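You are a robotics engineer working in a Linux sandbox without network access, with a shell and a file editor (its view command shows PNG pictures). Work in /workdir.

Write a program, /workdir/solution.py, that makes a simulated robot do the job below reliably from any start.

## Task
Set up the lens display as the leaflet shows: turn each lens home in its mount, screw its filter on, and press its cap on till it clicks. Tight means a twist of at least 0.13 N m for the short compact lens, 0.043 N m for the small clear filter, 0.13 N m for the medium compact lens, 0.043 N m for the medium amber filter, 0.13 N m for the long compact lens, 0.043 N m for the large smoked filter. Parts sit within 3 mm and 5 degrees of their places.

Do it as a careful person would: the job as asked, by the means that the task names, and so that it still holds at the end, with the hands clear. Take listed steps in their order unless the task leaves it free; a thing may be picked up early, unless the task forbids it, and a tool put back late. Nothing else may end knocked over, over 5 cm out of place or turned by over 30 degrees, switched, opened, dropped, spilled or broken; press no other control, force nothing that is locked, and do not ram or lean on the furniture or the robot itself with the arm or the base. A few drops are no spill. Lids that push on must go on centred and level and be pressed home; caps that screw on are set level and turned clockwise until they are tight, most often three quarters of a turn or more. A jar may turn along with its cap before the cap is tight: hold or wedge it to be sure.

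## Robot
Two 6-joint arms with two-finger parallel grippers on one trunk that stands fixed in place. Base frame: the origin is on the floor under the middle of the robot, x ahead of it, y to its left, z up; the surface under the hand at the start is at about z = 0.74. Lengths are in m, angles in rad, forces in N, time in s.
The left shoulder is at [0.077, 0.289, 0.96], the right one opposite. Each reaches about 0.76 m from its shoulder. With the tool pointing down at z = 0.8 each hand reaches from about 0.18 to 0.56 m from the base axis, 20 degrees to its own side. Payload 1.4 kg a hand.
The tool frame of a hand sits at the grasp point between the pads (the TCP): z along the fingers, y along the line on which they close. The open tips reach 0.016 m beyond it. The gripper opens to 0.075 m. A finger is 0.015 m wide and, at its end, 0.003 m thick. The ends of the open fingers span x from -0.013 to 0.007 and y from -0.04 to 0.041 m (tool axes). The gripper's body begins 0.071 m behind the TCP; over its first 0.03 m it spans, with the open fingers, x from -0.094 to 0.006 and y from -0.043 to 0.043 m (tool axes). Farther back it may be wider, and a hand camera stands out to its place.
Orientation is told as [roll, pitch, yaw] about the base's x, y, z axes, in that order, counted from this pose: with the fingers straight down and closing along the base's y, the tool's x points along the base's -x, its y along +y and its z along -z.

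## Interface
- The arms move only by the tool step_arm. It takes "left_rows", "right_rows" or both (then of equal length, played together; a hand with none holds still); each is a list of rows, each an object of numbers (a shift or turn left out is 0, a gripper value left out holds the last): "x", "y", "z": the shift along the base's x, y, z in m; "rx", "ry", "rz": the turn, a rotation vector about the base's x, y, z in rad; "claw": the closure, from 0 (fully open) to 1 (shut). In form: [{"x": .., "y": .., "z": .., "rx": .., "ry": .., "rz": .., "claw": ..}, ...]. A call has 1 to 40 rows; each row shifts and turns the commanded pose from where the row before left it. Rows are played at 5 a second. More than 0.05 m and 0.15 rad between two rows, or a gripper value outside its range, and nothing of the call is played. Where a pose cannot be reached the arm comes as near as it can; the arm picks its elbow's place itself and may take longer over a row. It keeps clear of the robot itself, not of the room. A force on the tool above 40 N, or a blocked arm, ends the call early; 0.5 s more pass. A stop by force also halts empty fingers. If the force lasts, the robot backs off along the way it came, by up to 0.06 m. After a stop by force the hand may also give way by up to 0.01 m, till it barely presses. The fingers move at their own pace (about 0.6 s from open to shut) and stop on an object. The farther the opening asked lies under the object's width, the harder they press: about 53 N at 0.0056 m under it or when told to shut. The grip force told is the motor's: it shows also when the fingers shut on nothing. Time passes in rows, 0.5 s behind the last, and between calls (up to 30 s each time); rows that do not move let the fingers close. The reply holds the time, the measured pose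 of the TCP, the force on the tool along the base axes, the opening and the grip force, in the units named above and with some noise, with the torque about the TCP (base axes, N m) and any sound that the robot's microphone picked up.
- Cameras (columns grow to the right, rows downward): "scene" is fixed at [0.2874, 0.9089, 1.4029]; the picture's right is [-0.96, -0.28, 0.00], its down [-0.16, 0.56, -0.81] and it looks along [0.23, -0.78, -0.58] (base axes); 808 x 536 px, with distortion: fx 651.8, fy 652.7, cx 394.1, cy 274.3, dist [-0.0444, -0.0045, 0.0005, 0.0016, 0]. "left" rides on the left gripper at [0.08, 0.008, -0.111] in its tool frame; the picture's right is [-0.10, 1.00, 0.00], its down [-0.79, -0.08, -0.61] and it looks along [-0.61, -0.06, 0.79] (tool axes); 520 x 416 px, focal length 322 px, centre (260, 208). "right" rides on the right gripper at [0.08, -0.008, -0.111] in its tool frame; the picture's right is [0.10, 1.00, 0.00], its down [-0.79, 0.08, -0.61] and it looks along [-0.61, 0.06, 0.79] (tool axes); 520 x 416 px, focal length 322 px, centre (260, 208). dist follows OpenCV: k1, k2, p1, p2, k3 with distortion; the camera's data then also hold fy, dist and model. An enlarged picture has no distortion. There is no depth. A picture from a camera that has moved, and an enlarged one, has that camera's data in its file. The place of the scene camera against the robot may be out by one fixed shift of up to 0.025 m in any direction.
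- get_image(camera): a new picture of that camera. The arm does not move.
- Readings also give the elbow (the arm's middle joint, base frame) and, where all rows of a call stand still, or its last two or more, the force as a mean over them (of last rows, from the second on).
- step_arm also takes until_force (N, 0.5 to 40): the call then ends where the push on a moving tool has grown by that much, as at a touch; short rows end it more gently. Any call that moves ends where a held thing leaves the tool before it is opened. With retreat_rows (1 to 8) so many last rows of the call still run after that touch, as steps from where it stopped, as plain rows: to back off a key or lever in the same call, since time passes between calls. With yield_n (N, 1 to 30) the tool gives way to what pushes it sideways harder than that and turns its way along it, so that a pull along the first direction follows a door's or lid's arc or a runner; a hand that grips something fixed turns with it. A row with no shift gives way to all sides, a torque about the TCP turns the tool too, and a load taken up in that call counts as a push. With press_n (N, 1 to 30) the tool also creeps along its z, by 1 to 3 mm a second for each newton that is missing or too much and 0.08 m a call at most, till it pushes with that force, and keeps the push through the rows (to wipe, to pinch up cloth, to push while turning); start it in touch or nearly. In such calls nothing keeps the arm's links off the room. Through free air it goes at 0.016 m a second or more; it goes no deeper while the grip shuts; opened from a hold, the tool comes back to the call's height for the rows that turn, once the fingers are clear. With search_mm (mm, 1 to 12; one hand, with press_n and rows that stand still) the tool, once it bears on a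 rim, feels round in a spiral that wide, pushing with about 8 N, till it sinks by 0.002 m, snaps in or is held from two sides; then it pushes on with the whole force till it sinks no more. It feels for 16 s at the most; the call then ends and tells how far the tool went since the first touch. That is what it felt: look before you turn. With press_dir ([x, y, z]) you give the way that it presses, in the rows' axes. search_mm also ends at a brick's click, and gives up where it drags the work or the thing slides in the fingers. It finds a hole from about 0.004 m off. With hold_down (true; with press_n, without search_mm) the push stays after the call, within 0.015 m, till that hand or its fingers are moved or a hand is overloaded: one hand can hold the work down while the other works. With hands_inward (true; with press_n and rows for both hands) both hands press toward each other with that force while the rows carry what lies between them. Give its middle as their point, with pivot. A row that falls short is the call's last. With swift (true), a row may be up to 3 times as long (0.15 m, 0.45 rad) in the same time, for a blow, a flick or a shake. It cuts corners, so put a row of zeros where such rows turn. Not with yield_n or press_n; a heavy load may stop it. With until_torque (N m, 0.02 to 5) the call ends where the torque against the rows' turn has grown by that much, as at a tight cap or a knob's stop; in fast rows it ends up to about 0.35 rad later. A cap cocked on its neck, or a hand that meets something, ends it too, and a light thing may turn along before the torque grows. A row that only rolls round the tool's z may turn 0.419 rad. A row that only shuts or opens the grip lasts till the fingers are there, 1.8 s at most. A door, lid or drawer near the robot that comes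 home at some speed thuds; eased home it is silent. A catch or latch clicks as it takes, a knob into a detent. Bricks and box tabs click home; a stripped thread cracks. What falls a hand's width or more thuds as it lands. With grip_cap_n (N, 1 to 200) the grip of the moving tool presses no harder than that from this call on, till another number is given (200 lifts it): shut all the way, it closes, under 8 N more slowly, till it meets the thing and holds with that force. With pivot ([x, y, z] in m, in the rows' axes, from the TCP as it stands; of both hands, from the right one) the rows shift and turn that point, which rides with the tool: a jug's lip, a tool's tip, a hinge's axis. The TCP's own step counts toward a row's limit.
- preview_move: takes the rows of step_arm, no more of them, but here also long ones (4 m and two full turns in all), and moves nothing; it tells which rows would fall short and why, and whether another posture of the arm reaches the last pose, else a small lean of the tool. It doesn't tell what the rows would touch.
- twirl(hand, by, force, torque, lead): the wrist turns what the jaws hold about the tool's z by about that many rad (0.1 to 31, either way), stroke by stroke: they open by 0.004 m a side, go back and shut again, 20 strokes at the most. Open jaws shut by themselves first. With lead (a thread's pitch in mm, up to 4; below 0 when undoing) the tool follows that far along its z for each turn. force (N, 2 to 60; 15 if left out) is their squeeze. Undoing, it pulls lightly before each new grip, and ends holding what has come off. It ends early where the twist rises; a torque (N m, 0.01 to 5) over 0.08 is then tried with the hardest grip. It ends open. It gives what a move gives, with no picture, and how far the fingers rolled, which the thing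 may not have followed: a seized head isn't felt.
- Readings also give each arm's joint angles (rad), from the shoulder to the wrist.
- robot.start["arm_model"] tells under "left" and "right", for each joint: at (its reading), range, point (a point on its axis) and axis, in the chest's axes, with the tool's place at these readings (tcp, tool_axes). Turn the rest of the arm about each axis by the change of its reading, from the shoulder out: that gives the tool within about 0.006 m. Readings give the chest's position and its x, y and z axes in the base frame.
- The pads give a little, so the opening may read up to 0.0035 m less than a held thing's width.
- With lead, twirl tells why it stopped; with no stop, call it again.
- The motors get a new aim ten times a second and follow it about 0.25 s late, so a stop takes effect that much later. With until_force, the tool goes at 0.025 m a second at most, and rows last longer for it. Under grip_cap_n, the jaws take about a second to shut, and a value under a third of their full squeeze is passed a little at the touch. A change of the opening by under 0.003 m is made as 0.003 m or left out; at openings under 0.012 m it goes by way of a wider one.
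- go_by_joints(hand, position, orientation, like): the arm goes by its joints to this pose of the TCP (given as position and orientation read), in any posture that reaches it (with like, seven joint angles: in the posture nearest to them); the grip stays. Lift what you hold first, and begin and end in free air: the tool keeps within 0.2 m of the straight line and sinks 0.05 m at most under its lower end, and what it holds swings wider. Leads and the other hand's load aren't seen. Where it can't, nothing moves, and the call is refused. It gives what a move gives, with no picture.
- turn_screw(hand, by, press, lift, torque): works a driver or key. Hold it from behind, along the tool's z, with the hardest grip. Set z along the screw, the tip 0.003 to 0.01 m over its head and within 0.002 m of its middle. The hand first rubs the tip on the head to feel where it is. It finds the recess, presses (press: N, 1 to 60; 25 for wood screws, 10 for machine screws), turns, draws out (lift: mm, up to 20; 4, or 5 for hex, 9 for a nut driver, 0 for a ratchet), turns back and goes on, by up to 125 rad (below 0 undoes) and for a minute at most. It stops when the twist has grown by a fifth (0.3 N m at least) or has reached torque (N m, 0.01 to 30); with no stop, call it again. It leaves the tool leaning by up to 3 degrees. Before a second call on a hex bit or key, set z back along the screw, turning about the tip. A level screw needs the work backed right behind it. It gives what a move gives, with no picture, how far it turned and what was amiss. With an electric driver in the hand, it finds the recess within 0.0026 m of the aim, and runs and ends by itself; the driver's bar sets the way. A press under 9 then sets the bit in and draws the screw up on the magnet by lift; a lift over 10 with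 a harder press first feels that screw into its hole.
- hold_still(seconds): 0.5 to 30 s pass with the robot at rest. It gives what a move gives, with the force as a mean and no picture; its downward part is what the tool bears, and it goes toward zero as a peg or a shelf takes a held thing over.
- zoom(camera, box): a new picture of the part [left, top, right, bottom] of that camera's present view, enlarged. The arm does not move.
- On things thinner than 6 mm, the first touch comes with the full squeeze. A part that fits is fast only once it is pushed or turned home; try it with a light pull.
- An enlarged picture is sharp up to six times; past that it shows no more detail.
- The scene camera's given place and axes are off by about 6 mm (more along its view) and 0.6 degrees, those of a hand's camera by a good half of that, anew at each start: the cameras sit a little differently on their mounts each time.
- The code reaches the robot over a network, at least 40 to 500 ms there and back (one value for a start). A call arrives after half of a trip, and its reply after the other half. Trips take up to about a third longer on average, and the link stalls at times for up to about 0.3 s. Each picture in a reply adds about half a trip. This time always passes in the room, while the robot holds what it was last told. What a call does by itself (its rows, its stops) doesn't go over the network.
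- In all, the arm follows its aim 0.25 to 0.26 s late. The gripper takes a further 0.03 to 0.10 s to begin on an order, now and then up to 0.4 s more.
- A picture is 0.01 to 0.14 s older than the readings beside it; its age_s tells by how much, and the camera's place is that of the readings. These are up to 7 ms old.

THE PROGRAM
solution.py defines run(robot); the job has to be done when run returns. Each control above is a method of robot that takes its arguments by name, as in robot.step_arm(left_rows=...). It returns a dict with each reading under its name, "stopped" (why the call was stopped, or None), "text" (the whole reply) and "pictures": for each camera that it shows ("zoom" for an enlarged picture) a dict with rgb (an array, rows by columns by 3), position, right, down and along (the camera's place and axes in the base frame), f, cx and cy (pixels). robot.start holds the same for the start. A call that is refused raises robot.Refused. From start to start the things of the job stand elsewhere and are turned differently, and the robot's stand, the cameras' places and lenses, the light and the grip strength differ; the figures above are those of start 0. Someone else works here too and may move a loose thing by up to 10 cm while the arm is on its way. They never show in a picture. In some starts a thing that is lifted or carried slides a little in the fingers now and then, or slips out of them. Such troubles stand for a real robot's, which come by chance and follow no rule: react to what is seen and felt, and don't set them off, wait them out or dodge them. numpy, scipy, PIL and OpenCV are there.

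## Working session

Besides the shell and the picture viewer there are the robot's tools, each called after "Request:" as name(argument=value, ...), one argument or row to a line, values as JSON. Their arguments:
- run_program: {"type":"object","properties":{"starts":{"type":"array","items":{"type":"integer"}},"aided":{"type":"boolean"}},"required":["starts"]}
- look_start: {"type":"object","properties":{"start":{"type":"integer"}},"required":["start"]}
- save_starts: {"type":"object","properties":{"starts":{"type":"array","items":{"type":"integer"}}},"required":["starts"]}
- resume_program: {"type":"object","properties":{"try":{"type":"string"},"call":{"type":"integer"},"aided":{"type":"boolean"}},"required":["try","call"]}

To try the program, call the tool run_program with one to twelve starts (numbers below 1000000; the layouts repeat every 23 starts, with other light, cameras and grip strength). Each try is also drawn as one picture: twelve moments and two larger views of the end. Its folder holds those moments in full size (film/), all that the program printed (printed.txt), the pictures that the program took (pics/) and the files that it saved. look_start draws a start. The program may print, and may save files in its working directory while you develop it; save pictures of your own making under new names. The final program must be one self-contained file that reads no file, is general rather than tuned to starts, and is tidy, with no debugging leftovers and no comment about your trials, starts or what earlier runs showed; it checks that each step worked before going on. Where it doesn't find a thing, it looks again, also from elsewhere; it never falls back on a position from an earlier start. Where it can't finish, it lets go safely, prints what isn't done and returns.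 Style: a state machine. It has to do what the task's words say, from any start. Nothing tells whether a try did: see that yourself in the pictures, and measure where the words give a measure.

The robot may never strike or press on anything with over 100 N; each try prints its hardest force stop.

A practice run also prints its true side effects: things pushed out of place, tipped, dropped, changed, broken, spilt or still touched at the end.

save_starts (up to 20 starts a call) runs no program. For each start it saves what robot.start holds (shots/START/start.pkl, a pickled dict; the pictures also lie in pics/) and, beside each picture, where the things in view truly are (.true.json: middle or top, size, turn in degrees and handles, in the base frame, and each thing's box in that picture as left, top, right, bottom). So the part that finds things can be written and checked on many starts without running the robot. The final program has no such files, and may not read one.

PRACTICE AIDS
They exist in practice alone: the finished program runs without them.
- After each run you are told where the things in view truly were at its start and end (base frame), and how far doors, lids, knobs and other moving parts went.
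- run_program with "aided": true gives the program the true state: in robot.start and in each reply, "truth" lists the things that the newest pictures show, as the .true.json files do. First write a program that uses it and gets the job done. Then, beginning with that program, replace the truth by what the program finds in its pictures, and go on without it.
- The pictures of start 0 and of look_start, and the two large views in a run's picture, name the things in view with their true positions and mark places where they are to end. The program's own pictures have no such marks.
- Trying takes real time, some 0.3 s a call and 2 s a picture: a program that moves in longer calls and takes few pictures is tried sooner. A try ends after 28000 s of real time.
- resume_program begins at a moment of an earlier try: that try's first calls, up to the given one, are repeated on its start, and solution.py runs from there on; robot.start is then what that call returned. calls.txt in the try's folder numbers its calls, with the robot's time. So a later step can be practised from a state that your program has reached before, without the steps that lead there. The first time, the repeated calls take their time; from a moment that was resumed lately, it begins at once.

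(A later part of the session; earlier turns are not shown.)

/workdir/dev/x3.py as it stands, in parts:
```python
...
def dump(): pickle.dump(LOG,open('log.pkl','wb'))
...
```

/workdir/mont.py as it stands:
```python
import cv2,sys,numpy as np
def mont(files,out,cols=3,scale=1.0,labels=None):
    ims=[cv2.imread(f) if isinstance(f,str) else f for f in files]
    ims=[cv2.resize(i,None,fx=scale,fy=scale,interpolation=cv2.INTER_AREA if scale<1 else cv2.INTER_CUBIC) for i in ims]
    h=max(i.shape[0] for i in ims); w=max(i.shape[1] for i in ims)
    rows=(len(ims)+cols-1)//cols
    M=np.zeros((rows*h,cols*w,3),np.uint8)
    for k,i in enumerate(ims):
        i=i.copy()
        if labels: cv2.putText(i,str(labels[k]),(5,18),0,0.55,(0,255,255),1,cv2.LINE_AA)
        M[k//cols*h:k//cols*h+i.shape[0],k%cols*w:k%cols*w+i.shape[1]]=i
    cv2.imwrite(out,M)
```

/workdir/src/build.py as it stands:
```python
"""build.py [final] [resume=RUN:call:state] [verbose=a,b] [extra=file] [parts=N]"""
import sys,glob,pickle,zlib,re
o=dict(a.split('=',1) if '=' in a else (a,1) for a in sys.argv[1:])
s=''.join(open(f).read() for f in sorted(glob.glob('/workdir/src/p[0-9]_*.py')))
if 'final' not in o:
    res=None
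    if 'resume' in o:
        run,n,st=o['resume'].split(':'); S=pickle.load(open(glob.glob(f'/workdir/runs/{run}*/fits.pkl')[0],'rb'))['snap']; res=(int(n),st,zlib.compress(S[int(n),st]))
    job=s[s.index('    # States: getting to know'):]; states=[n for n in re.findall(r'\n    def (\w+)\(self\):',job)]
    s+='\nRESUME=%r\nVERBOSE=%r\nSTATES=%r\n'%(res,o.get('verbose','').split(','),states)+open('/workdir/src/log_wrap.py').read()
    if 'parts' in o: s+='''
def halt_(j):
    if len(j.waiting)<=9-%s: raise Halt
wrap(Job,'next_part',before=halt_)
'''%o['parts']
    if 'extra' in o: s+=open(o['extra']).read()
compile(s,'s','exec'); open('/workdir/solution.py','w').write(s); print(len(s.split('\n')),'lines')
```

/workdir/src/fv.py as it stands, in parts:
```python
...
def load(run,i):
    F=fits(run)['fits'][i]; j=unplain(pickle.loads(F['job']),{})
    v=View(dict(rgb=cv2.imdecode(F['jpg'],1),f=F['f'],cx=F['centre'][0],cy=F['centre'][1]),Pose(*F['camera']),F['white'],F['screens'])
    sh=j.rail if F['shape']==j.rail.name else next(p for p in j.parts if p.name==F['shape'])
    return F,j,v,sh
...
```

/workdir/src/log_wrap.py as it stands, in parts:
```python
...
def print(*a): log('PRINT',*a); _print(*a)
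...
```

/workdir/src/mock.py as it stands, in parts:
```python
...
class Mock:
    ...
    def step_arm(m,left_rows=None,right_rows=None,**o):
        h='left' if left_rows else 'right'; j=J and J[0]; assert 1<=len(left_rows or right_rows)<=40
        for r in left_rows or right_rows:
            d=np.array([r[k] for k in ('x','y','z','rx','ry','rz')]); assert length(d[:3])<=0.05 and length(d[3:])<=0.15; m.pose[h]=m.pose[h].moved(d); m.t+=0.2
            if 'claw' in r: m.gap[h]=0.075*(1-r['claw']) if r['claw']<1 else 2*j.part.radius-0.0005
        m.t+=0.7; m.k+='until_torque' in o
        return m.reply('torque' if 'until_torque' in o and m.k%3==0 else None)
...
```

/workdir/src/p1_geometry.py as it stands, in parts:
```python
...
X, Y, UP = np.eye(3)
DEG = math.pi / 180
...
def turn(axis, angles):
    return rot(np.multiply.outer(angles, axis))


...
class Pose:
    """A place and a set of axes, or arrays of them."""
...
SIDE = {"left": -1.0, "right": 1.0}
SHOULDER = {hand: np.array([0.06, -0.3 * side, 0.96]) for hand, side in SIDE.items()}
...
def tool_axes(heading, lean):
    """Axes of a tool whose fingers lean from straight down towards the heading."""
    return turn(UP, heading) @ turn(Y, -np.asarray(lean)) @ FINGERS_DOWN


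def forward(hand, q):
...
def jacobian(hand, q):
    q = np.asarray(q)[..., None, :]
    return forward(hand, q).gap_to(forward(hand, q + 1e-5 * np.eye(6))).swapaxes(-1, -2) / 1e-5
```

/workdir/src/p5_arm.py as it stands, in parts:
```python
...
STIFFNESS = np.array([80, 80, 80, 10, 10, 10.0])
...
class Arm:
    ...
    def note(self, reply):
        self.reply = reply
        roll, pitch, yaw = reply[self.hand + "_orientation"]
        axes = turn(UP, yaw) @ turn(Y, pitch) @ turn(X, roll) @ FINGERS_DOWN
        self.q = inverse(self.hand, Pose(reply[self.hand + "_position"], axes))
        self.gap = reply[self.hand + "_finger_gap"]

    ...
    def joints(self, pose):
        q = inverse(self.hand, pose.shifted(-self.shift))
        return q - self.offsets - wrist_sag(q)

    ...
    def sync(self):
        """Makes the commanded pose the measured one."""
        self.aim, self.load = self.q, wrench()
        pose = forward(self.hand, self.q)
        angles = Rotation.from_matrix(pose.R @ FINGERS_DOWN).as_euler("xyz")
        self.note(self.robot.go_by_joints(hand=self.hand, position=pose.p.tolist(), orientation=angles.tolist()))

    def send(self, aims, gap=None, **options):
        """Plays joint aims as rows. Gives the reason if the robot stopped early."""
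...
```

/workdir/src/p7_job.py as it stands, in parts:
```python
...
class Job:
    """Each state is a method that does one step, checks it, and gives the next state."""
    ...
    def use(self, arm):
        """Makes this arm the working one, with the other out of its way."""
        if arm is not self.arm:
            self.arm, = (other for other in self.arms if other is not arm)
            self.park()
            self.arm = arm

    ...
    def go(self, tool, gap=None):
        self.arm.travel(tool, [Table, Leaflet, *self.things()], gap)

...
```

View /workdir/v/a.png

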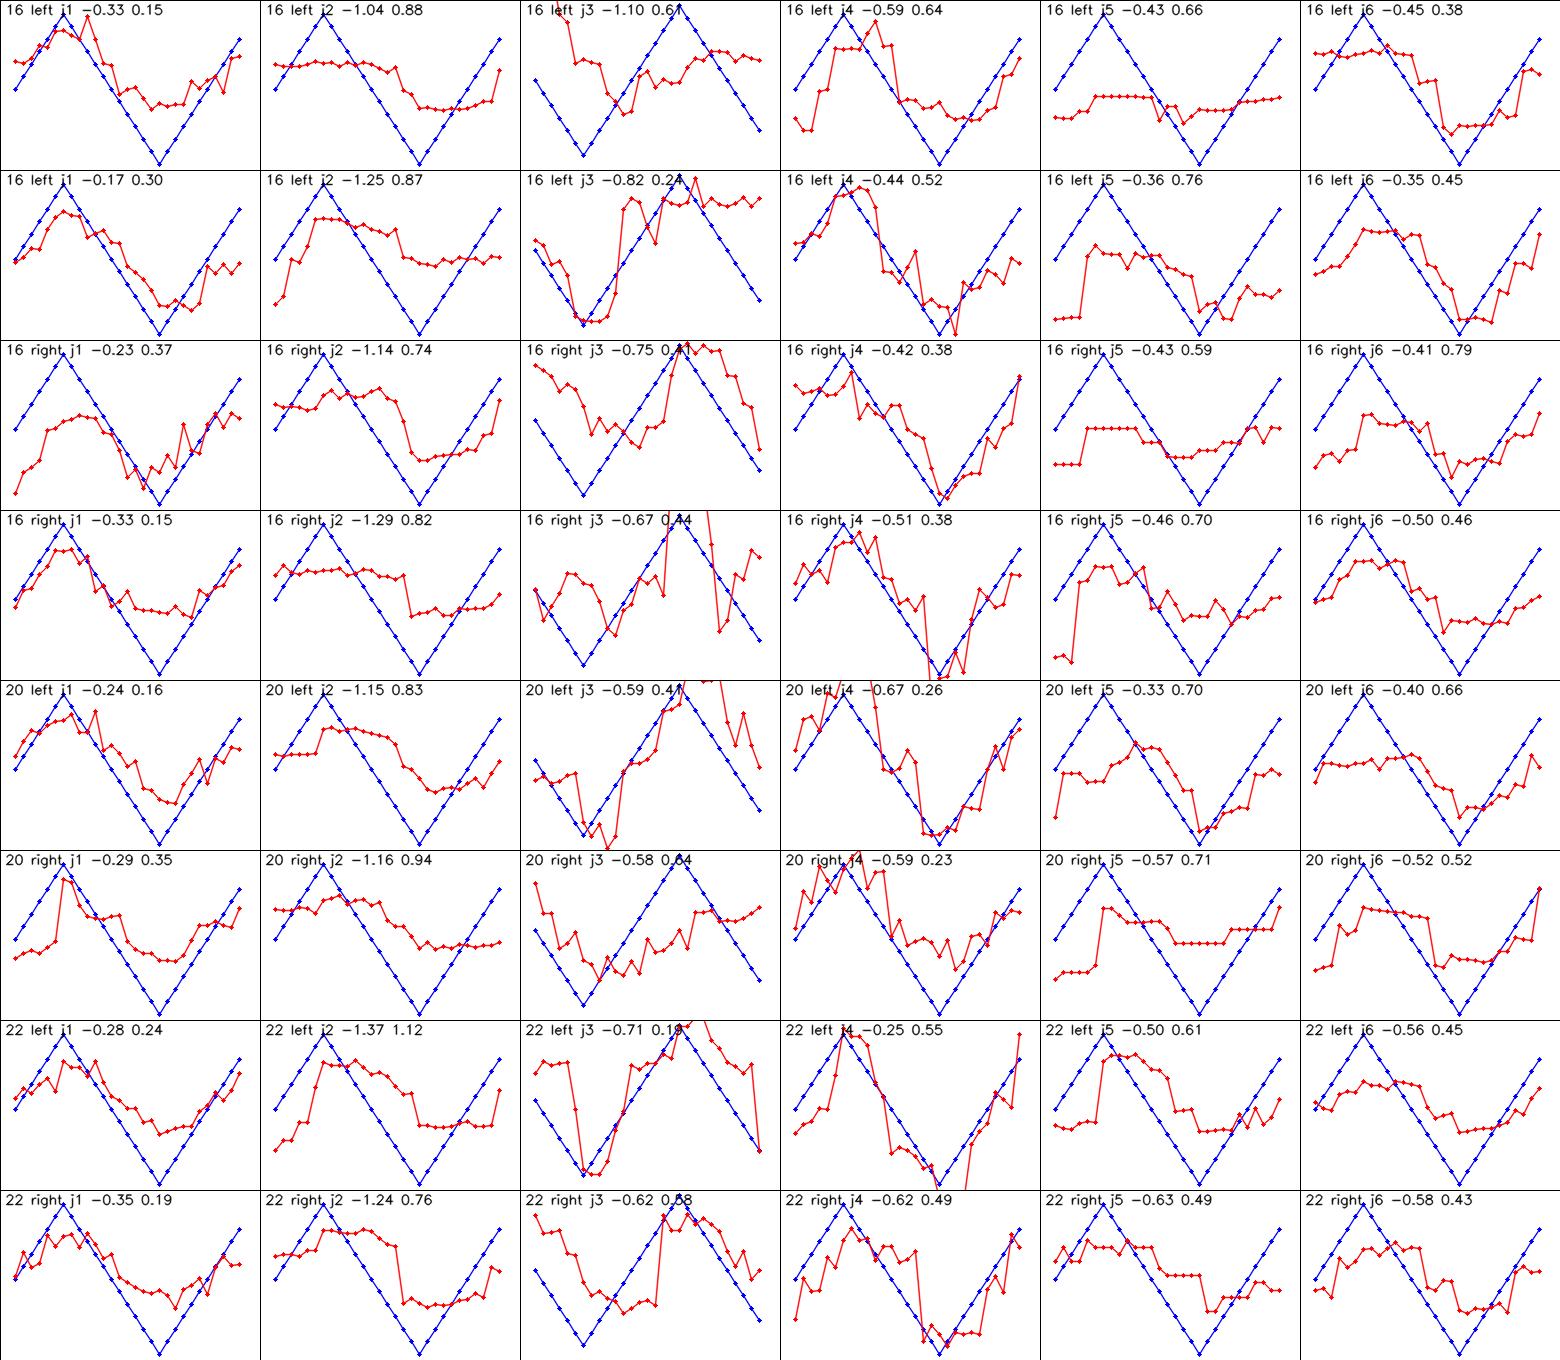

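```bash
cd /workdir/src; cat > t17.py <<'EOF'
from dv import *
np.set_printoptions(precision=2,suppress=True,linewidth=200,floatmode='fixed',sign=' ')
D=pickle.load(open(f'/workdir/runs/025_start16/data.pkl','rb'))
k=0
for d in D[55:]:
    if d['tag']=='go': continue
    h=d['hand']; P=lambda q:forward(h,q).p*1000
    print(d['tag'][:4],h[0],len(d['aims']),'da',(d['aims'][-1]-d['a0'])/DEG,'dq',(d['q1']-d['q0'])/DEG,'lead',(d['aims'][-1]-d['q1'])/DEG,'dp',P(d['q1'])-P(d['q0']))
    k+=1
    if k>52: break
EOF
python t17.py
```

```text
nudg l 1 da [ 0.30  1.81  0.17 -0.24 -0.60  0.00] dq [ 0.17  0.20  0.65 -0.56 -0.12 -0.00] lead [ 0.05  0.53 -0.03  0.01 -0.33 -0.21] dp [-1.50 -1.40 -4.50]
nudg l 1 da [-0.30  0.11 -0.88  0.78  0.00  0.00] dq [-0.17  0.12 -0.21  0.26  0.05 -0.16] lead [-0.08  0.52 -0.70  0.53 -0.39 -0.06] dp [ 0.20  1.70 -0.10]
nudg l 1 da [ 0.34  0.00 -0.46  0.25  0.00  0.00] dq [ 0.09  0.21 -0.61  0.40 -0.28 -0.13] lead [ 0.16  0.31 -0.55  0.38 -0.11  0.07] dp [ 0.60 -1.70  1.10]
nudg l 1 da [ 0.00 -0.96 -0.08  0.06  0.54  0.00] dq [ 0.12 -0.10 -0.05  0.27  0.25  0.06] lead [ 0.05 -0.55 -0.58  0.18  0.19  0.01] dp [-0.80 -0.10  0.90]
nudg l 1 da [-0.29  0.00  0.00 -0.71  0.17  0.00] dq [-0.20 -0.06  0.05 -0.80 -0.00 -0.03] lead [-0.04 -0.49 -0.63  0.27  0.36  0.04] dp [ 3.50  0.80  0.80]
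nudg l 1 da [ 0.25  0.00  0.92  0.50 -0.75  0.00] dq [ 0.18  0.07 -0.07  0.51 -0.19 -0.04] lead [ 0.03 -0.56  0.36  0.25 -0.19  0.08] dp [-2.40 -1.50 -0.60]
wait l 3 da [ 0.00  0.00  0.00  0.00  0.00  0.00] dq [-0.05 -0.05  0.10 -0.11 -0.04  0.06] lead [ 0.08 -0.50  0.25  0.35 -0.16  0.03] dp [ 0.10  0.30 -0.00]
line l 2 da [-0.37  4.17 -7.57  3.90  0.61  0.51] dq [-0.22  3.10 -6.81  3.76  0.18  0.17] lead [-0.07  0.57 -0.51  0.50  0.27  0.37] dp [12.50 -1.00  6.50]
nudg l 1 da [ 0.28 -1.18 -0.11  0.00  0.00  0.00] dq [ 0.19 -0.13 -0.04  0.05  0.05  0.13] lead [ 0.02 -0.48 -0.59  0.45  0.22  0.24] dp [-0.30 -1.60  1.20]
nudg l 1 da [-0.26  0.00  0.00  0.00  0.16  0.00] dq [-0.22 -0.00 -0.01  0.02 -0.13 -0.04] lead [-0.02 -0.48 -0.57  0.43  0.51  0.29] dp [ 0.40  1.50  0.10]
nudg l 1 da [ 0.24  0.00  0.00 -0.80  0.00  0.00] dq [ 0.24  0.03 -0.15  0.07  0.29  0.17] lead [-0.01 -0.51 -0.42 -0.44  0.22  0.12] dp [ 0.00 -1.40  0.50]
nudg l 1 da [-0.23  1.11  0.72  0.00  0.00  0.00] dq [-0.21  0.03  0.13 -0.39 -0.18 -0.03] lead [-0.04  0.58  0.17 -0.05  0.40  0.15] dp [ 1.30  1.00 -0.60]
nudg l 1 da [ 0.25  0.00  0.00  0.62  0.00  0.00] dq [ 0.23  0.05  0.42  0.05  0.03 -0.05] lead [-0.02  0.53 -0.25  0.53  0.37  0.21] dp [-2.60 -1.20 -2.60]
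nudg l 1 da [-0.31  0.00 -0.58  0.37  0.00  0.00] dq [-0.24  0.06 -0.34  0.56  0.05  0.15] lead [-0.08  0.47 -0.50  0.33  0.32  0.06] dp [-0.30  2.30  0.80]
nudg l 1 da [ 0.34  0.00 -0.27 -0.80 -0.66  0.00] dq [ 0.24  0.04 -0.66  0.04 -0.04  0.01] lead [ 0.01  0.43 -0.10 -0.51 -0.30  0.04] dp [ 2.10 -2.90  3.00]
nudg l 1 da [-0.27  0.18  0.49  0.00  0.74  0.00] dq [-0.26  0.03 -0.02 -0.12 -0.07 -0.03] lead [ 0.00  0.59  0.41 -0.40  0.51  0.08] dp [ 1.10  1.90 -0.00]
wait l 3 da [ 0.00  0.00  0.00  0.00  0.00  0.00] dq [-0.00 -0.01  0.10 -0.03 -0.00 -0.00] lead [ 0.01  0.60  0.31 -0.36  0.51  0.08] dp [-0.30  0.10 -0.40]
ramp l 1 da [ 0.07  0.22 -0.10  0.12  0.10  0.12] dq [ 0.06  0.03  0.30 -0.09  0.13  0.06] lead [ 0.02  0.79 -0.08 -0.15  0.48  0.14] dp [-1.00  0.10 -1.70]
ramp l 1 da [ 0.07  0.22 -0.10  0.12  0.10  0.12] dq [ 0.03  0.14 -0.04  0.01  0.01  0.02] lead [ 0.06  0.87 -0.14 -0.04  0.57  0.24] dp [-0.10 -0.20 -1.00]
ramp l 1 da [ 0.07  0.22 -0.10  0.12  0.10  0.12] dq [ 0.05  0.64 -0.16  0.09  0.01  0.05] lead [ 0.08  0.45 -0.09 -0.01  0.66  0.31] dp [-0.60 -0.30 -4.60]
ramp l 1 da [ 0.07  0.22 -0.10  0.12  0.10  0.12] dq [-0.00 -0.05  0.02 -0.03  0.00 -0.00] lead [ 0.15  0.72 -0.21  0.14  0.76  0.43] dp [ 0.10  0.00  0.30]
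ramp l 1 da [ 0.07  0.22 -0.10  0.12  0.10  0.12] dq [ 0.11  0.27 -0.11  0.13  0.49  0.10] lead [ 0.11  0.66 -0.20  0.13  0.38  0.45] dp [-0.30  0.50 -1.80]
ramp l 1 da [ 0.07  0.22 -0.10  0.12  0.10  0.12] dq [ 0.06  0.48 -0.33  0.25  0.09  0.12] lead [ 0.12  0.40  0.03 -0.00  0.39  0.45] dp [-0.30 -0.30 -2.50]
ramp l 1 da [ 0.07  0.22 -0.10  0.12  0.10  0.12] dq [ 0.04  0.02 -0.03  0.01 -0.07  0.14] lead [ 0.15  0.61 -0.04  0.11  0.55  0.43] dp [-0.10 -0.60  0.00]
ramp l 1 da [-0.07 -0.22  0.10 -0.12 -0.10 -0.12] dq [-0.02 -0.02 -0.01  0.03 -0.01 -0.02] lead [ 0.10  0.41  0.07 -0.04  0.46  0.33] dp [ 0.00  0.20  0.20]
ramp l 1 da [-0.07 -0.22  0.10 -0.12 -0.10 -0.12] dq [-0.01  0.01  0.00  0.05 -0.00 -0.00] lead [ 0.04  0.18  0.17 -0.21  0.36  0.22] dp [-0.20  0.10 -0.10]
ramp l 1 da [-0.07 -0.22  0.10 -0.12 -0.10 -0.12] dq [-0.11 -0.07  0.04 -0.03 -0.11  0.00] lead [ 0.08  0.03  0.23 -0.30  0.37  0.10] dp [ 0.20  0.60  0.40]
ramp l 1 da [-0.07 -0.22  0.10 -0.12 -0.10 -0.12] dq [ 0.02 -0.07  0.18 -0.16  0.12  0.02] lead [-0.00 -0.12  0.15 -0.26  0.15 -0.04] dp [ 0.00  0.20 -0.20]
ramp l 1 da [-0.07 -0.22  0.10 -0.12 -0.10 -0.12] dq [ 0.02  0.05  0.68 -0.61 -0.03 -0.09] lead [-0.09 -0.39 -0.43  0.23  0.09 -0.07] dp [-0.70 -0.00 -3.40]
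ramp l 1 da [-0.07 -0.22  0.10 -0.12 -0.10 -0.12] dq [-0.06 -0.08  0.09 -0.01  0.02  0.05] lead [-0.09 -0.53 -0.42  0.12 -0.03 -0.24] dp [-0.10  0.60  0.20]
ramp l 1 da [-0.07 -0.22  0.10 -0.12 -0.10 -0.12] dq [-0.01 -0.05 -0.03 -0.10  0.00 -0.01] lead [-0.16 -0.70 -0.29  0.10 -0.13 -0.35] dp [ 0.60 -0.10  0.60]
ramp l 1 da [-0.07 -0.22  0.10 -0.12 -0.10 -0.12] dq [-0.13 -0.06 -0.21  0.14 -0.10 -0.28] lead [-0.09 -0.87  0.02 -0.16 -0.13 -0.19] dp [ 0.70  0.90  1.40]
ramp l 1 da [-0.07 -0.22  0.10 -0.12 -0.10 -0.12] dq [-0.03  0.09 -0.13  0.15 -0.01 -0.03] lead [-0.13 -1.18  0.24 -0.44 -0.22 -0.28] dp [-0.10  0.30 -0.20]
ramp l 1 da [-0.07 -0.22  0.10 -0.12 -0.10 -0.12] dq [-0.04 -0.48  0.36 -0.51 -0.04 -0.15] lead [-0.16 -0.92 -0.02 -0.04 -0.28 -0.25] dp [ 1.20  0.00  2.50]
ramp l 1 da [-0.07 -0.22  0.10 -0.12 -0.10 -0.12] dq [-0.06 -0.02 -0.04  0.05 -0.02 -0.06] lead [-0.17 -1.12  0.12 -0.22 -0.36 -0.31] dp [ 0.10  0.50  0.30]
ramp l 1 da [-0.07 -0.22  0.10 -0.12 -0.10 -0.12] dq [-0.08 -0.09 -0.01 -0.07 -0.28 -0.29] lead [-0.16 -1.25  0.24 -0.27 -0.19 -0.14] dp [ 0.50 -0.00  0.90]
ramp l 1 da [ 0.07  0.22 -0.10  0.12  0.10  0.12] dq [-0.00 -0.01  0.02 -0.01  0.06 -0.00] lead [-0.09 -1.01  0.11 -0.14 -0.14 -0.02] dp [-0.00  0.20  0.00]
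ramp l 1 da [ 0.07  0.22 -0.10  0.12  0.10  0.12] dq [ 0.03 -0.04  0.19 -0.26  0.01  0.03] lead [-0.05 -0.75 -0.17  0.24 -0.05  0.07] dp [ 0.20 -0.30 -0.40]
ramp l 1 da [ 0.07  0.22 -0.10  0.12  0.10  0.12] dq [-0.03  0.13 -0.22  0.49 -0.13 -0.02] lead [ 0.05 -0.66 -0.05 -0.13  0.17  0.22] dp [-1.20  0.20 -0.30]
ramp l 1 da [ 0.07  0.22 -0.10  0.12  0.10  0.12] dq [-0.03 -0.06  0.07 -0.06 -0.01 -0.02] lead [ 0.14 -0.38 -0.22  0.05  0.28  0.36] dp [ 0.10  0.20  0.20]
ramp l 1 da [ 0.07  0.22 -0.10  0.12  0.10  0.12] dq [ 0.04  0.09 -0.05  0.02  0.17  0.31] lead [ 0.17 -0.25 -0.27  0.15  0.22  0.18] dp [ 0.00 -0.10 -0.50]
ramp l 1 da [ 0.07  0.22 -0.10  0.12  0.10  0.12] dq [ 0.20 -0.03 -0.01  0.16  0.10 -0.03] lead [ 0.04 -0.00 -0.35  0.11  0.21  0.33] dp [-0.90 -1.20  0.20]
ramp l 1 da [ 0.07  0.22 -0.10  0.12  0.10  0.12] dq [-0.04  0.01  0.02 -0.04 -0.07  0.29] lead [ 0.15  0.21 -0.48  0.27  0.38  0.16] dp [ 0.00 -0.10 -0.20]
ramp l 1 da [ 0.07  0.22 -0.10  0.12  0.10  0.12] dq [ 0.05 -0.08  0.05 -0.08  0.00 -0.00] lead [ 0.16  0.51 -0.63  0.47  0.48  0.28] dp [ 0.10 -0.50  0.50]
ramp l 1 da [ 0.07  0.22 -0.10  0.12  0.10  0.12] dq [-0.05  0.12 -0.07  0.24 -0.02 -0.04] lead [ 0.28  0.61 -0.65  0.35  0.60  0.45] dp [-0.70  0.60 -0.80]
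ramp l 1 da [ 0.07  0.22 -0.10  0.12  0.10  0.12] dq [ 0.05 -0.01  0.06 -0.05  0.06  0.32] lead [ 0.30  0.84 -0.82  0.52  0.65  0.25] dp [-0.20 -0.50 -0.20]
wait l 3 da [ 0.00  0.00  0.00  0.00  0.00  0.00] dq [ 0.00  0.00  0.02 -0.02  0.00  0.00] lead [ 0.30  0.84 -0.84  0.54  0.65  0.25] dp [-0.00  0.00 -0.10]
wait l 10 da [ 0.00  0.00  0.00  0.00  0.00  0.00] dq [ 0.05  0.02 -0.09  0.06  0.02  0.04] lead [ 0.25  0.81 -0.75  0.48  0.63  0.20] dp [ 0.00 -0.40  0.20]
wait l 19 da [-64.11 -43.67  37.88  24.66  -1.47  -1.84] dq [-63.72 -42.28  36.50  25.02  -0.59  -1.65] lead [-0.14 -0.58  0.63  0.12 -0.25  0.02] dp [-320.00  308.70  102.80]
line r 2 da [ 1.10  1.19 -1.51  0.34  0.50  1.70] dq [ 1.25  0.88 -1.05 -0.01  0.40  1.42] lead [ 0.15  0.54 -0.25 -0.26  0.25  0.17] dp [ 2.60  8.10 -1.20]
wait r 3 da [ 0.00  0.00  0.00  0.00  0.00  0.00] dq [ 0.06  0.00 -0.03 -0.09  0.00  0.06] lead [ 0.09  0.54 -0.23 -0.17  0.25  0.11] dp [ 0.40  0.50  0.00]
line r 3 da [-2.61  0.64 -1.86  1.79 -0.01 -2.87] dq [-2.11  0.45 -1.58  1.13 -0.00 -1.99] lead [-0.41  0.74 -0.51  0.49  0.24 -0.77] dp [  6.50 -12.70   3.90]
nudg r 1 da [-0.11  0.00 -0.06  0.00  0.28 -0.41] dq [ 0.02  0.31 -0.29  0.20  0.18 -0.50] lead [-0.54  0.42 -0.28  0.29  0.35 -0.69] dp [ 0.50 -0.70 -0.60]
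```

```bash
cd /workdir/src; cat > x_fric.py <<'EOF'

DATA=[]
def rec(a,tag):
    r=a.reply; h=a.hand
    DATA.append(dict(hand=h,tag=tag,aim=a.aim.copy(),q=a.q.copy(),t=r['clock'],F=r[h+'_ft_force'],M=r.get(h+'_mean force'),T=r[h+'_wrist_torque'],ja=r[h+'_joint angles'],text=r['text']))
def survey(j):
    for a in j.arms: a.sync()
    a=j.arms[0]; j.use(a); R=j.robot
    h=0.25*SIDE[a.hand]; g=Pose(SHOULDER[a.hand]*[1,1,0]+turn(UP,h)@[0.42,0,0.89],tool_axes(h,0.2)); j.go(g)
    def do(tag,rows,**o): a.note(R.step_arm(left_rows=rows,**o)); rec(a,tag)
    Z=dict(x=0.0)
    for k in range(12): do('zero',[Z])
    for k in range(20): do('tiny',[dict(x=1e-6*(-1)**k)])
    for k in range(20): do('0.3mm',[dict(x=3e-4*(-1)**k)])
    for k in range(20): do('1mm',[dict(x=1e-3*(-1)**k)])
    for k in range(20): do('1mm+z',[dict(x=1e-3*(-1)**k),Z,Z,Z])
    for k in range(20): do('back',[dict(z=0.006),dict(z=-0.006)])
    for k in range(16): do('slow',[dict(z=0.003)]*4+[dict(z=-0.001)]*12)
    for k in range(10): a.note(R.hold_still(seconds=2)); rec(a,'hold')
    for k in range(16): do('until',[dict(x=1e-3*(-1)**k)],until_force=30)
    pickle.dump(DATA,open('data.pkl','wb')); return None
Job.survey=survey
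EOF
python build.py extra=x_fric.py
```

```text
1874 lines
```

Request:
run_program(
  starts=[16],
)

```text
start 16: the program ran to its end; ended at 236 s after 158 calls; force stops 0; side effects: none; picture: runs/026_start16/film.png
truly, at the start (base frame, m): lens display rail middle [0.474, 0.047, 0.752], turned -10.0 degrees; short compact lens middle [0.575, 0.272, 0.76], turned 24.0 degrees; small clear filter middle [0.47, -0.28, 0.759], turned -111.0 degrees; small pinch cap middle [0.534, -0.189, 0.759], turned -106.0 degrees; medium compact lens middle [0.351, 0.242, 0.767], turned -63.0 degrees; medium amber filter middle [0.445, -0.122, 0.759], turned -91.0 degrees; medium pinch cap middle [0.547, -0.268, 0.759], turned -92.0 degrees; long compact lens middle [0.656, 0.465, 0.769], turned 38.0 degrees; large smoked filter middle [0.457, -0.201, 0.759], turned -71.0 degrees; large pinch cap middle [0.522, -0.11, 0.759], turned -78.0 degrees; filter board middle [0.496, -0.195, 0.747], turned -81.0 degrees
truly, at the end (base frame, m): lens display rail middle [0.474, 0.047, 0.752], turned -10.0 degrees; short compact lens middle [0.575, 0.272, 0.76], turned 24.0 degrees; small clear filter middle [0.47, -0.28, 0.759], turned -111.0 degrees; small pinch cap middle [0.534, -0.189, 0.759], turned -106.0 degrees; medium compact lens middle [0.351, 0.242, 0.767], turned -63.0 degrees; medium amber filter middle [0.445, -0.122, 0.759], turned -91.0 degrees; medium pinch cap middle [0.547, -0.268, 0.759], turned -92.0 degrees; long compact lens middle [0.656, 0.465, 0.769], turned 38.0 degrees; large smoked filter middle [0.457, -0.201, 0.759], turned -71.0 degrees; large pinch cap middle [0.522, -0.11, 0.759], turned -78.0 degrees; lens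 holder middle [0.535, 0.42, 0.747], turned -122.0 degrees; leaflet middle [0.79, 0.171, 0.873], turned -83.0 degrees; filter board middle [0.496, -0.195, 0.747], turned -81.0 degrees
Not done: short lens, medium lens, long lens, clear filter, amber filter, smoked filter, small cap, medium cap, large cap
```

```bash
cd /workdir/src; cat > t17.py <<'EOF'
from dv import *
np.set_printoptions(precision=2,suppress=True,linewidth=200,floatmode='fixed',sign=' ')
D=pickle.load(open(f'/workdir/runs/026_start16/data.pkl','rb'))
import itertools
for tag,g in itertools.groupby(D,key=lambda d:d['tag']):
    g=list(g); q=np.array([d['q'] for d in g]); aim=g[0]['aim']; P=forward('left',q).p*1000
    L=np.array([jacobian('left',d['q']).T@np.r_[d['F'],d['T']]/STIFFNESS for d in g])
    print(tag,'\n  std q',q[2:].std(0)/DEG,'std p',P[2:].std(0),'mean p',P.mean(0)-forward('left',aim).p*1000,'dt %.2f'%((g[-1]['t']-g[0]['t'])/(len(g)-1)))
    print('  step rms p',np.sqrt((np.diff(P,axis=0)**2).mean(0)),'implied aim-nominal mean',(q-L-aim).mean(0)/DEG,'std',(q-L).std(0)/DEG)
    if tag in('tiny','back'):
        for a,b,p in list(zip(q,L,P))[:12]: print('     ',(aim-a)/DEG,-b/DEG,p-forward('left',aim).p*1000)
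print(D[40]['text'])
EOF
python t17.py
```

```text
zero 
  std q [ 0.02  0.04  0.07  0.03  0.00  0.02] std p [ 0.19  0.08  0.06] mean p [-3.45 -0.25  2.50] dt 0.95
  step rms p [ 0.09  0.05  0.04] implied aim-nominal mean [ 0.25 -0.90  0.31 -1.47  0.28  0.41] std [ 0.12  0.20  0.13  0.60  0.38  0.17]
tiny 
  std q [ 0.04  0.03  0.06  0.03  0.01  0.03] std p [ 0.19  0.24  0.04] mean p [-2.49 -0.15  2.85] dt 0.95
  step rms p [ 0.08  0.12  0.05] implied aim-nominal mean [ 0.17 -0.78  0.16 -1.26  0.47  0.38] std [ 0.18  0.13  0.16  0.65  0.59  0.20]
      [-0.20  0.66 -0.46 -0.32 -0.34 -0.44] [-0.37 -0.19 -0.33 -1.76  1.22 -0.26] [-2.97 -0.13  2.60]
      [-0.23  0.78 -0.64 -0.14 -0.40 -0.47] [-0.29 -0.09 -0.22 -1.38  0.88 -0.23] [-2.97 -0.13  2.60]
      [-0.26  0.72 -0.51 -0.22 -0.41 -0.50] [-0.31 -0.11 -0.26 -1.52  0.97 -0.20] [-2.77 -0.43  2.80]
      [-0.24  0.73 -0.52 -0.21 -0.40 -0.48] [ 0.09 -0.06 -0.17 -1.18 -0.37  0.16] [-2.77 -0.33  2.80]
      [-0.24  0.71 -0.48 -0.22 -0.40 -0.48] [-0.24 -0.18 -0.37 -2.19  0.61 -0.17] [-2.67 -0.33  2.80]
      [-0.24  0.71 -0.48 -0.22 -0.40 -0.48] [ 0.06 -0.11 -0.33 -2.13 -0.38 -0.09] [-2.67 -0.33  2.80]
      [-0.24  0.69 -0.43 -0.26 -0.40 -0.48] [ 0.27  0.21 -0.08 -1.58 -0.79  0.03] [-2.57 -0.33  2.90]
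      [-0.24  0.69 -0.43 -0.26 -0.40 -0.48] [ 0.06  0.00 -0.06 -0.56 -0.18  0.11] [-2.57 -0.33  2.90]
      [-0.23  0.66 -0.39 -0.27 -0.40 -0.48] [ 0.06 -0.25 -0.31 -1.43 -0.17 -0.13] [-2.47 -0.33  2.90]
      [-0.23  0.64 -0.36 -0.29 -0.40 -0.47] [-0.05 -0.21 -0.28 -1.18  0.41 -0.21] [-2.37 -0.33  2.90]
      [-0.23  0.64 -0.36 -0.29 -0.40 -0.47] [-0.41 -0.36 -0.56 -2.75  1.28 -0.70] [-2.37 -0.33  2.90]
      [-0.23  0.64 -0.36 -0.29 -0.40 -0.47] [ 0.03 -0.13 -0.43 -2.80 -0.16  0.04] [-2.37 -0.33  2.90]
0.3mm 
  std q [ 0.03  0.05  0.06  0.07  0.01  0.03] std p [ 0.32  0.20  0.12] mean p [-1.72 -0.15  2.82] dt 0.94
  step rms p [ 0.13  0.19  0.11] implied aim-nominal mean [ 0.20 -0.67  0.25 -0.59  0.33  0.38] std [ 0.14  0.14  0.16  0.88  0.43  0.14]
1mm 
  std q [ 0.03  0.03  0.04  0.05  0.01  0.03] std p [ 0.25  0.20  0.19] mean p [-0.42 -0.03  1.75] dt 0.95
  step rms p [ 0.16  0.23  0.27] implied aim-nominal mean [ 0.15 -0.40  0.05 -0.71  0.29  0.34] std [ 0.16  0.13  0.18  0.99  0.47  0.20]
1mm+z 
  std q [ 0.04  0.05  0.13  0.10  0.01  0.03] std p [ 0.22  0.29  0.36] mean p [ 0.04  0.00  1.41] dt 1.55
  step rms p [ 0.10  0.24  0.16] implied aim-nominal mean [ 0.10 -0.22  0.06 -0.53  0.36  0.31] std [ 0.13  0.16  0.22  1.19  0.41  0.14]
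back 
  std q [ 0.06  0.05  0.11  0.14  0.01  0.03] std p [ 0.70  0.43  0.47] mean p [-0.35  0.19  1.84] dt 1.14
  step rms p [ 0.72  0.56  0.46] implied aim-nominal mean [ 0.15 -0.18  0.00  0.42  0.18  0.30] std [ 0.16  0.16  0.23  0.93  0.45  0.16]
      [-0.09  0.19 -0.09 -0.10 -0.37 -0.34] [ 0.16  0.07  0.11  0.52 -0.61  0.10] [-0.57  0.27  0.90]
      [-0.08  0.22 -0.10 -0.12 -0.37 -0.33] [-0.14 -0.13 -0.08 -0.09  0.49 -0.25] [-0.67  0.37  1.10]
      [-0.08  0.23  0.07 -0.18 -0.37 -0.32] [-0.19  0.14  0.27  1.49  0.62 -0.22] [-0.07  0.27  1.90]
      [-0.07  0.28 -0.01 -0.15 -0.37 -0.32] [-0.10  0.32  0.29  0.63  0.11  0.14] [-0.27  0.37  1.90]
      [-0.26  0.23  0.10 -0.21 -0.37 -0.33] [ 0.02  0.02  0.27  1.91 -0.01  0.07] [-0.37 -1.03  2.00]
      [-0.09  0.23  0.02 -0.19 -0.37 -0.33] [-0.20  0.27  0.39  1.81  0.32  0.08] [-0.37  0.27  1.70]
      [-0.03  0.17  0.11  0.00 -0.36 -0.28] [-0.15  0.14  0.12  0.19  0.30 -0.27] [ 0.93  0.37  1.70]
      [-0.07  0.23  0.02  0.04 -0.37 -0.31] [ 0.22 -0.28 -0.21 -0.36 -0.76  0.08] [ 0.63  0.17  1.70]
      [-0.08  0.24  0.00 -0.13 -0.37 -0.33] [ 0.12  0.03  0.05  0.24 -0.41 -0.01] [-0.17  0.27  1.70]
      [-0.16  0.22 -0.01 -0.09 -0.36 -0.29] [ 0.02  0.19  0.24  0.87 -0.15  0.04] [-0.27 -0.33  1.50]
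      [-0.10  0.16  0.09 -0.25 -0.36 -0.29] [-0.04 -0.11 -0.14 -0.59  0.19  0.07] [-0.37  0.17  1.50]
      [-0.16  0.20  0.08 -0.39 -0.37 -0.35] [ 0.18  0.17  0.15  0.28 -0.53  0.14] [-1.07 -0.13  1.70]
slow 
  std q [ 0.02  0.03  0.17  0.14  0.01  0.03] std p [ 0.42  0.25  0.65] mean p [ 0.45  0.11  3.09] dt 3.95
  step rms p [ 0.67  0.40  1.06] implied aim-nominal mean [ 0.05 -0.10 -0.17  1.05  0.15  0.23] std [ 0.16  0.10  0.19  0.79  0.54  0.17]
hold 
  std q [ 0.00  0.04  0.06  0.05  0.00  0.00] std p [ 0.14  0.04  0.21] mean p [-0.22  0.17  2.23] dt 2.74
  step rms p [ 0.08  0.05  0.11] implied aim-nominal mean [-0.03 -0.10 -0.15  0.18  0.50  0.12] std [ 0.14  0.12  0.14  0.49  0.45  0.12]
until 
  std q [ 0.04  0.05  0.08  0.09  0.01  0.04] std p [ 0.15  0.31  0.21] mean p [-0.08 -0.08  1.49] dt 0.94
  step rms p [ 0.15  0.43  0.19] implied aim-nominal mean [ 0.01 -0.18 -0.18 -0.19  0.44  0.19] std [ 0.12  0.13  0.28  1.35  0.33  0.10]
clock: 47.2
left_position: [0.4679, 0.1959, 0.8902]
left_orientation: [0.002, -0.206, -0.248]
left_ft_force: [-0.3, 0.6, -0.1]
left_wrist_torque: [-0.02, -0.01, 0.01]
left_finger_gap: 0.075
left_grasp_force: 0.0
left_joint angles: [0.251, 0.59, 0.0, 1.4, 0.946, 1.573, 0.003]
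left_elbow: [0.222, 0.259, 1.1789]
right_position: [0.219, -0.4796, 0.979]
right_orientation: [-0.007, 0.001, -0.852]
right_ft_force: [0.1, 0.6, 0.3]
right_wrist_torque: [-0.01, -0.01, -0.03]
right_finger_gap: 0.075
right_grasp_force: 0.0
right_joint angles: [-0.845, 0.045, 0.0, 1.784, 1.314, 1.578, 0.007]
right_elbow: [0.0811, -0.324, 1.2239]
left joints allow a turn about the tool's z of: [2.094, -2.094]
chest position: [-0.0, 0.0, 0.96]
chest axes: [[1.0, 0.0, 0.0], [0.0, 1.0, 0.0], [0.0, 0.0, 1.0]]
```

```bash
cd /workdir/src; cat > t17.py <<'EOF'
from dv import *
np.set_printoptions(precision=2,suppress=True,linewidth=200,floatmode='fixed',sign=' ')
D=pickle.load(open(f'/workdir/runs/026_start16/data.pkl','rb'))
J=np.array([d['ja'] for d in D])[:,[0,1,3,4,5,6]]; Q=np.array([d['q'] for d in D])
print(J[0],Q[0]); print('std diff',(J-Q).std(0)/DEG)
for i in list(range(0,92,7))+list(range(92,128,2)): print(D[i]['tag'],'%.0f'%D[i]['t'],(J[i]-J[0])/DEG,(Q[i]-Q[0])/DEG)
EOF
python t17.py
```

```text
[ 0.25  0.59  1.41  0.95  1.57  0.00] [ 0.25  0.59  1.40  0.95  1.57  0.00]
std diff [ 0.03  0.05  0.08  0.07  0.03  0.04]
zero 9 [ 0.00  0.00  0.00  0.00  0.00  0.00] [ 0.00  0.00  0.00  0.00  0.00  0.00]
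zero 16 [ 0.00  0.11 -0.11  0.00  0.00  0.00] [-0.04 -0.02  0.01 -0.10 -0.01 -0.04]
tiny 23 [ 0.00  0.11 -0.23 -0.11  0.00  0.00] [-0.01  0.00 -0.09 -0.14  0.06 -0.01]
tiny 29 [-0.06  0.11 -0.34 -0.11  0.00  0.00] [-0.04  0.08 -0.25 -0.07  0.05 -0.04]
tiny 36 [-0.06  0.23 -0.34 -0.11 -0.06  0.00] [-0.11  0.08 -0.24 -0.07  0.04 -0.11]
0.3mm 42 [ 0.00  0.23 -0.40 -0.11 -0.06  0.00] [-0.06  0.03 -0.16 -0.22  0.05 -0.06]
0.3mm 49 [ 0.00  0.23 -0.40 -0.11 -0.06  0.00] [-0.02  0.15 -0.33 -0.17  0.05 -0.02]
0.3mm 56 [-0.06  0.34 -0.40 -0.23 -0.06 -0.06] [-0.11  0.13 -0.26 -0.33  0.04 -0.10]
1mm 62 [-0.06  0.40 -0.52 -0.34 -0.06 -0.06] [-0.11  0.38 -0.42 -0.31  0.04 -0.10]
1mm 69 [-0.06  0.52 -0.63 -0.34 -0.06 -0.06] [-0.15  0.38 -0.46 -0.38  0.03 -0.15]
1mm 75 [-0.17  0.52 -0.63 -0.34 -0.06 -0.17] [-0.19  0.39 -0.47 -0.38  0.02 -0.19]
1mm+z 86 [-0.06  0.63 -0.69 -0.34 -0.06 -0.06] [-0.12  0.54 -0.74 -0.20  0.02 -0.18]
1mm+z 97 [-0.06  0.63 -0.63 -0.34 -0.06 -0.17] [-0.14  0.42 -0.36 -0.52  0.03 -0.14]
1mm+z 107 [-0.17  0.63 -0.63 -0.34 -0.06 -0.17] [-0.19  0.42 -0.36 -0.52  0.02 -0.19]
back 109 [-0.17  0.63 -0.63 -0.23 -0.06 -0.17] [-0.18  0.54 -0.51 -0.26  0.02 -0.17]
back 111 [-0.17  0.63 -0.80 -0.11 -0.06 -0.17] [-0.19  0.50 -0.67 -0.17  0.02 -0.19]
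back 113 [ 0.00  0.63 -0.80 -0.11 -0.06 -0.17] [-0.01  0.50 -0.70 -0.15  0.02 -0.18]
back 116 [-0.17  0.63 -0.80 -0.40 -0.06 -0.17] [-0.24  0.56 -0.72 -0.36  0.01 -0.23]
back 118 [-0.17  0.63 -0.80 -0.11 -0.06 -0.17] [-0.19  0.48 -0.60 -0.23  0.02 -0.19]
back 120 [-0.17  0.63 -0.80 -0.11 -0.06 -0.17] [-0.17  0.57 -0.69 -0.10  0.01 -0.22]
back 122 [-0.17  0.63 -0.80  0.06 -0.06 -0.17] [-0.19  0.38 -0.47 -0.09  0.02 -0.19]
back 125 [-0.29  0.63 -0.80  0.00 -0.17 -0.17] [-0.27  0.57 -0.74  0.00  0.00 -0.27]
back 127 [-0.17  0.63 -0.92  0.00 -0.06 -0.17] [-0.19  0.48 -0.74 -0.09  0.02 -0.19]
back 129 [-0.06  0.63 -0.92  0.06 -0.06 -0.17] [-0.14  0.51 -0.72 -0.02  0.01 -0.25]
slow 134 [-0.06  0.63 -1.03  0.00 -0.17 -0.17] [-0.16  0.54 -0.89 -0.10  0.00 -0.27]
slow 142 [-0.17  0.63 -1.09  0.17 -0.17 -0.17] [-0.27  0.48 -0.94  0.12 -0.11 -0.26]
slow 150 [-0.17  0.63 -1.20  0.17 -0.17 -0.17] [-0.26  0.47 -1.01  0.20 -0.11 -0.25]
slow 158 [-0.17  0.63 -0.92  0.00 -0.17 -0.17] [-0.23  0.51 -0.80 -0.05 -0.13 -0.33]
slow 166 [-0.17  0.63 -1.09  0.06 -0.17 -0.17] [-0.22  0.52 -1.05  0.07 -0.10 -0.22]
slow 174 [-0.17  0.63 -0.92  0.00 -0.17 -0.17] [-0.25  0.47 -0.74 -0.07 -0.11 -0.25]
slow 182 [-0.06  0.63 -1.09  0.06 -0.17 -0.17] [-0.20  0.46 -0.94  0.01 -0.11 -0.25]
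slow 189 [-0.17  0.63 -1.43  0.29 -0.17 -0.17] [-0.23  0.54 -1.35  0.30 -0.10 -0.22]
```

```bash
cd /workdir/src; cat > x_fric.py <<'EOF'

DATA=[]
def survey(j):
    rng=np.random.default_rng(1)
    for a in j.arms: a.sync()
    S=np.array([0.25,1.05,0.55,0.5,0.55,0.45])*DEG
    for a,(r,lean) in zip(j.arms,((0.38,0.0),(0.52,0.35))):
        j.use(a); h=0.25*SIDE[a.hand]; g=Pose(SHOULDER[a.hand]*[1,1,0]+turn(UP,h)@[r,0,0.89],tool_axes(h,lean)); j.go(g); base=a.joints(g)
        for name,sel in (('134',np.array([1,0,1,-1,0,0])),('all',np.array([1,1,1,-1,1,1]))):
            for pat in ([-3,0],[-2.5,-2.5,0],[-4,-4,0],[-4,-4,-2,0],[-4,-4,-2.5,-1.2,-0.4,0]):
                for k in range(10):
                    t=base+sel*rng.uniform(-0.3,0.3,6)*DEG
                    a.send([t+sel*S*x for x in pat]); r_=a.reply
                    DATA.append(dict(hand=a.hand,tag=name+str(pat),aim=t,q=a.q.copy(),ja=r_[a.hand+'_joint angles'],t=r_['clock']))
    pickle.dump(DATA,open('data.pkl','wb')); return None
Job.survey=survey
EOF
python build.py extra=x_fric.py; cat > t17.py <<'EOF'
from dv import *
np.set_printoptions(precision=2,suppress=True,linewidth=200,floatmode='fixed',sign=' ')
import itertools
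for f in sorted(glob.glob('/workdir/runs/%s_*/data.pkl'%sys.argv[1])):
  D=pickle.load(open(f,'rb')); print(f)
  for (h,tag),g in itertools.groupby(D,key=lambda d:(d['hand'],d['tag'])):
    g=list(g); q=np.array([d['q'] for d in g]); aim=np.array([d['aim'] for d in g]); J=np.array([d['ja'] for d in g])[:,[0,1,3,4,5,6]]
    E=(forward(h,q).p-forward(h,aim).p)@turn(UP,SIDE[h]*q[0,0])*1000
    print(h[0],tag.ljust(34),'lead',(aim-J).mean(0)/DEG,'std',(aim-J)[1:].std(0)/DEG,'rad,lat,z std',E[1:].std(0))
EOF
```

```text
1868 lines
```

Request:
run_program(
  starts=[16,22],
)

```text
start 16: the program ran to its end; ended at 314 s after 206 calls; force stops 0; side effects: none; picture: runs/027_start16/film.png
truly, at the start (base frame, m): lens display rail middle [0.474, 0.047, 0.752], turned -10.0 degrees; short compact lens middle [0.575, 0.272, 0.76], turned 24.0 degrees; small clear filter middle [0.47, -0.28, 0.759], turned -111.0 degrees; small pinch cap middle [0.534, -0.189, 0.759], turned -106.0 degrees; medium compact lens middle [0.351, 0.242, 0.767], turned -63.0 degrees; medium amber filter middle [0.445, -0.122, 0.759], turned -91.0 degrees; medium pinch cap middle [0.547, -0.268, 0.759], turned -92.0 degrees; long compact lens middle [0.656, 0.465, 0.769], turned 38.0 degrees; large smoked filter middle [0.457, -0.201, 0.759], turned -71.0 degrees; large pinch cap middle [0.522, -0.11, 0.759], turned -78.0 degrees; filter board middle [0.496, -0.195, 0.747], turned -81.0 degrees
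truly, at the end (base frame, m): lens display rail middle [0.474, 0.047, 0.752], turned -10.0 degrees; short compact lens middle [0.575, 0.272, 0.76], turned 24.0 degrees; small clear filter middle [0.47, -0.28, 0.759], turned -111.0 degrees; small pinch cap middle [0.534, -0.189, 0.759], turned -106.0 degrees; medium compact lens middle [0.351, 0.242, 0.767], turned -63.0 degrees; medium amber filter middle [0.445, -0.122, 0.759], turned -91.0 degrees; medium pinch cap middle [0.547, -0.268, 0.759], turned -92.0 degrees; long compact lens middle [0.656, 0.465, 0.769], turned 38.0 degrees; large smoked filter middle [0.457, -0.201, 0.759], turned -71.0 degrees; large pinch cap middle [0.522, -0.11, 0.759], turned -78.0 degrees; filter board middle [0.496, -0.195, 0.747], turned -81.0 degrees; lens holder middle [0.535, 0.42, 0.747], turned -122.0 degrees; leaflet middle [0.79, 0.171, 0.873], turned -83.0 degrees
Not done: short lens, medium lens, long lens, clear filter, amber filter, smoked filter, small cap, medium cap, large cap

start 22: the program ran to its end; ended at 336 s after 206 calls; force stops 0; side effects: none; picture: runs/027_start22/film.png
truly, at the start (base frame, m): lens display rail middle [0.399, 0.104, 0.752], turned -179.0 degrees; short compact lens middle [0.58, 0.478, 0.76], turned 160.0 degrees; small clear filter middle [0.485, -0.217, 0.759], turned -69.0 degrees; small pinch cap middle [0.473, -0.106, 0.759], turned -64.0 degrees; medium compact lens middle [0.436, 0.457, 0.767], turned 172.0 degrees; medium amber filter middle [0.362, -0.115, 0.759], turned -49.0 degrees; medium pinch cap middle [0.535, -0.157, 0.759], turned -50.0 degrees; long compact lens middle [0.405, 0.192, 0.769], turned -133.0 degrees; large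 smoked filter middle [0.424, -0.166, 0.759], turned -29.0 degrees; large pinch cap middle [0.411, -0.055, 0.759], turned -36.0 degrees; lens holder middle [0.568, 0.286, 0.747], turned -135.0 degrees; filter board middle [0.448, -0.136, 0.747], turned -39.0 degrees
truly, at the end (base frame, m): lens display rail middle [0.399, 0.104, 0.752], turned -179.0 degrees; short compact lens middle [0.58, 0.478, 0.76], turned 160.0 degrees; small clear filter middle [0.485, -0.217, 0.759], turned -69.0 degrees; small pinch cap middle [0.473, -0.106, 0.759], turned -64.0 degrees; medium compact lens middle [0.436, 0.457, 0.767], turned 172.0 degrees; medium pinch cap middle [0.535, -0.157, 0.759], turned -50.0 degrees; long compact lens middle [0.405, 0.192, 0.769], turned -133.0 degrees; large smoked filter middle [0.424, -0.166, 0.759], turned -29.0 degrees; large pinch cap middle [0.411, -0.055, 0.759], turned -36.0 degrees; filter board middle [0.448, -0.136, 0.747], turned -39.0 degrees; leaflet middle [0.802, 0.089, 0.873], turned -93.0 degrees
Not done: short lens, medium lens, long lens, clear filter, amber filter, smoked filter, small cap, medium cap, large cap
```

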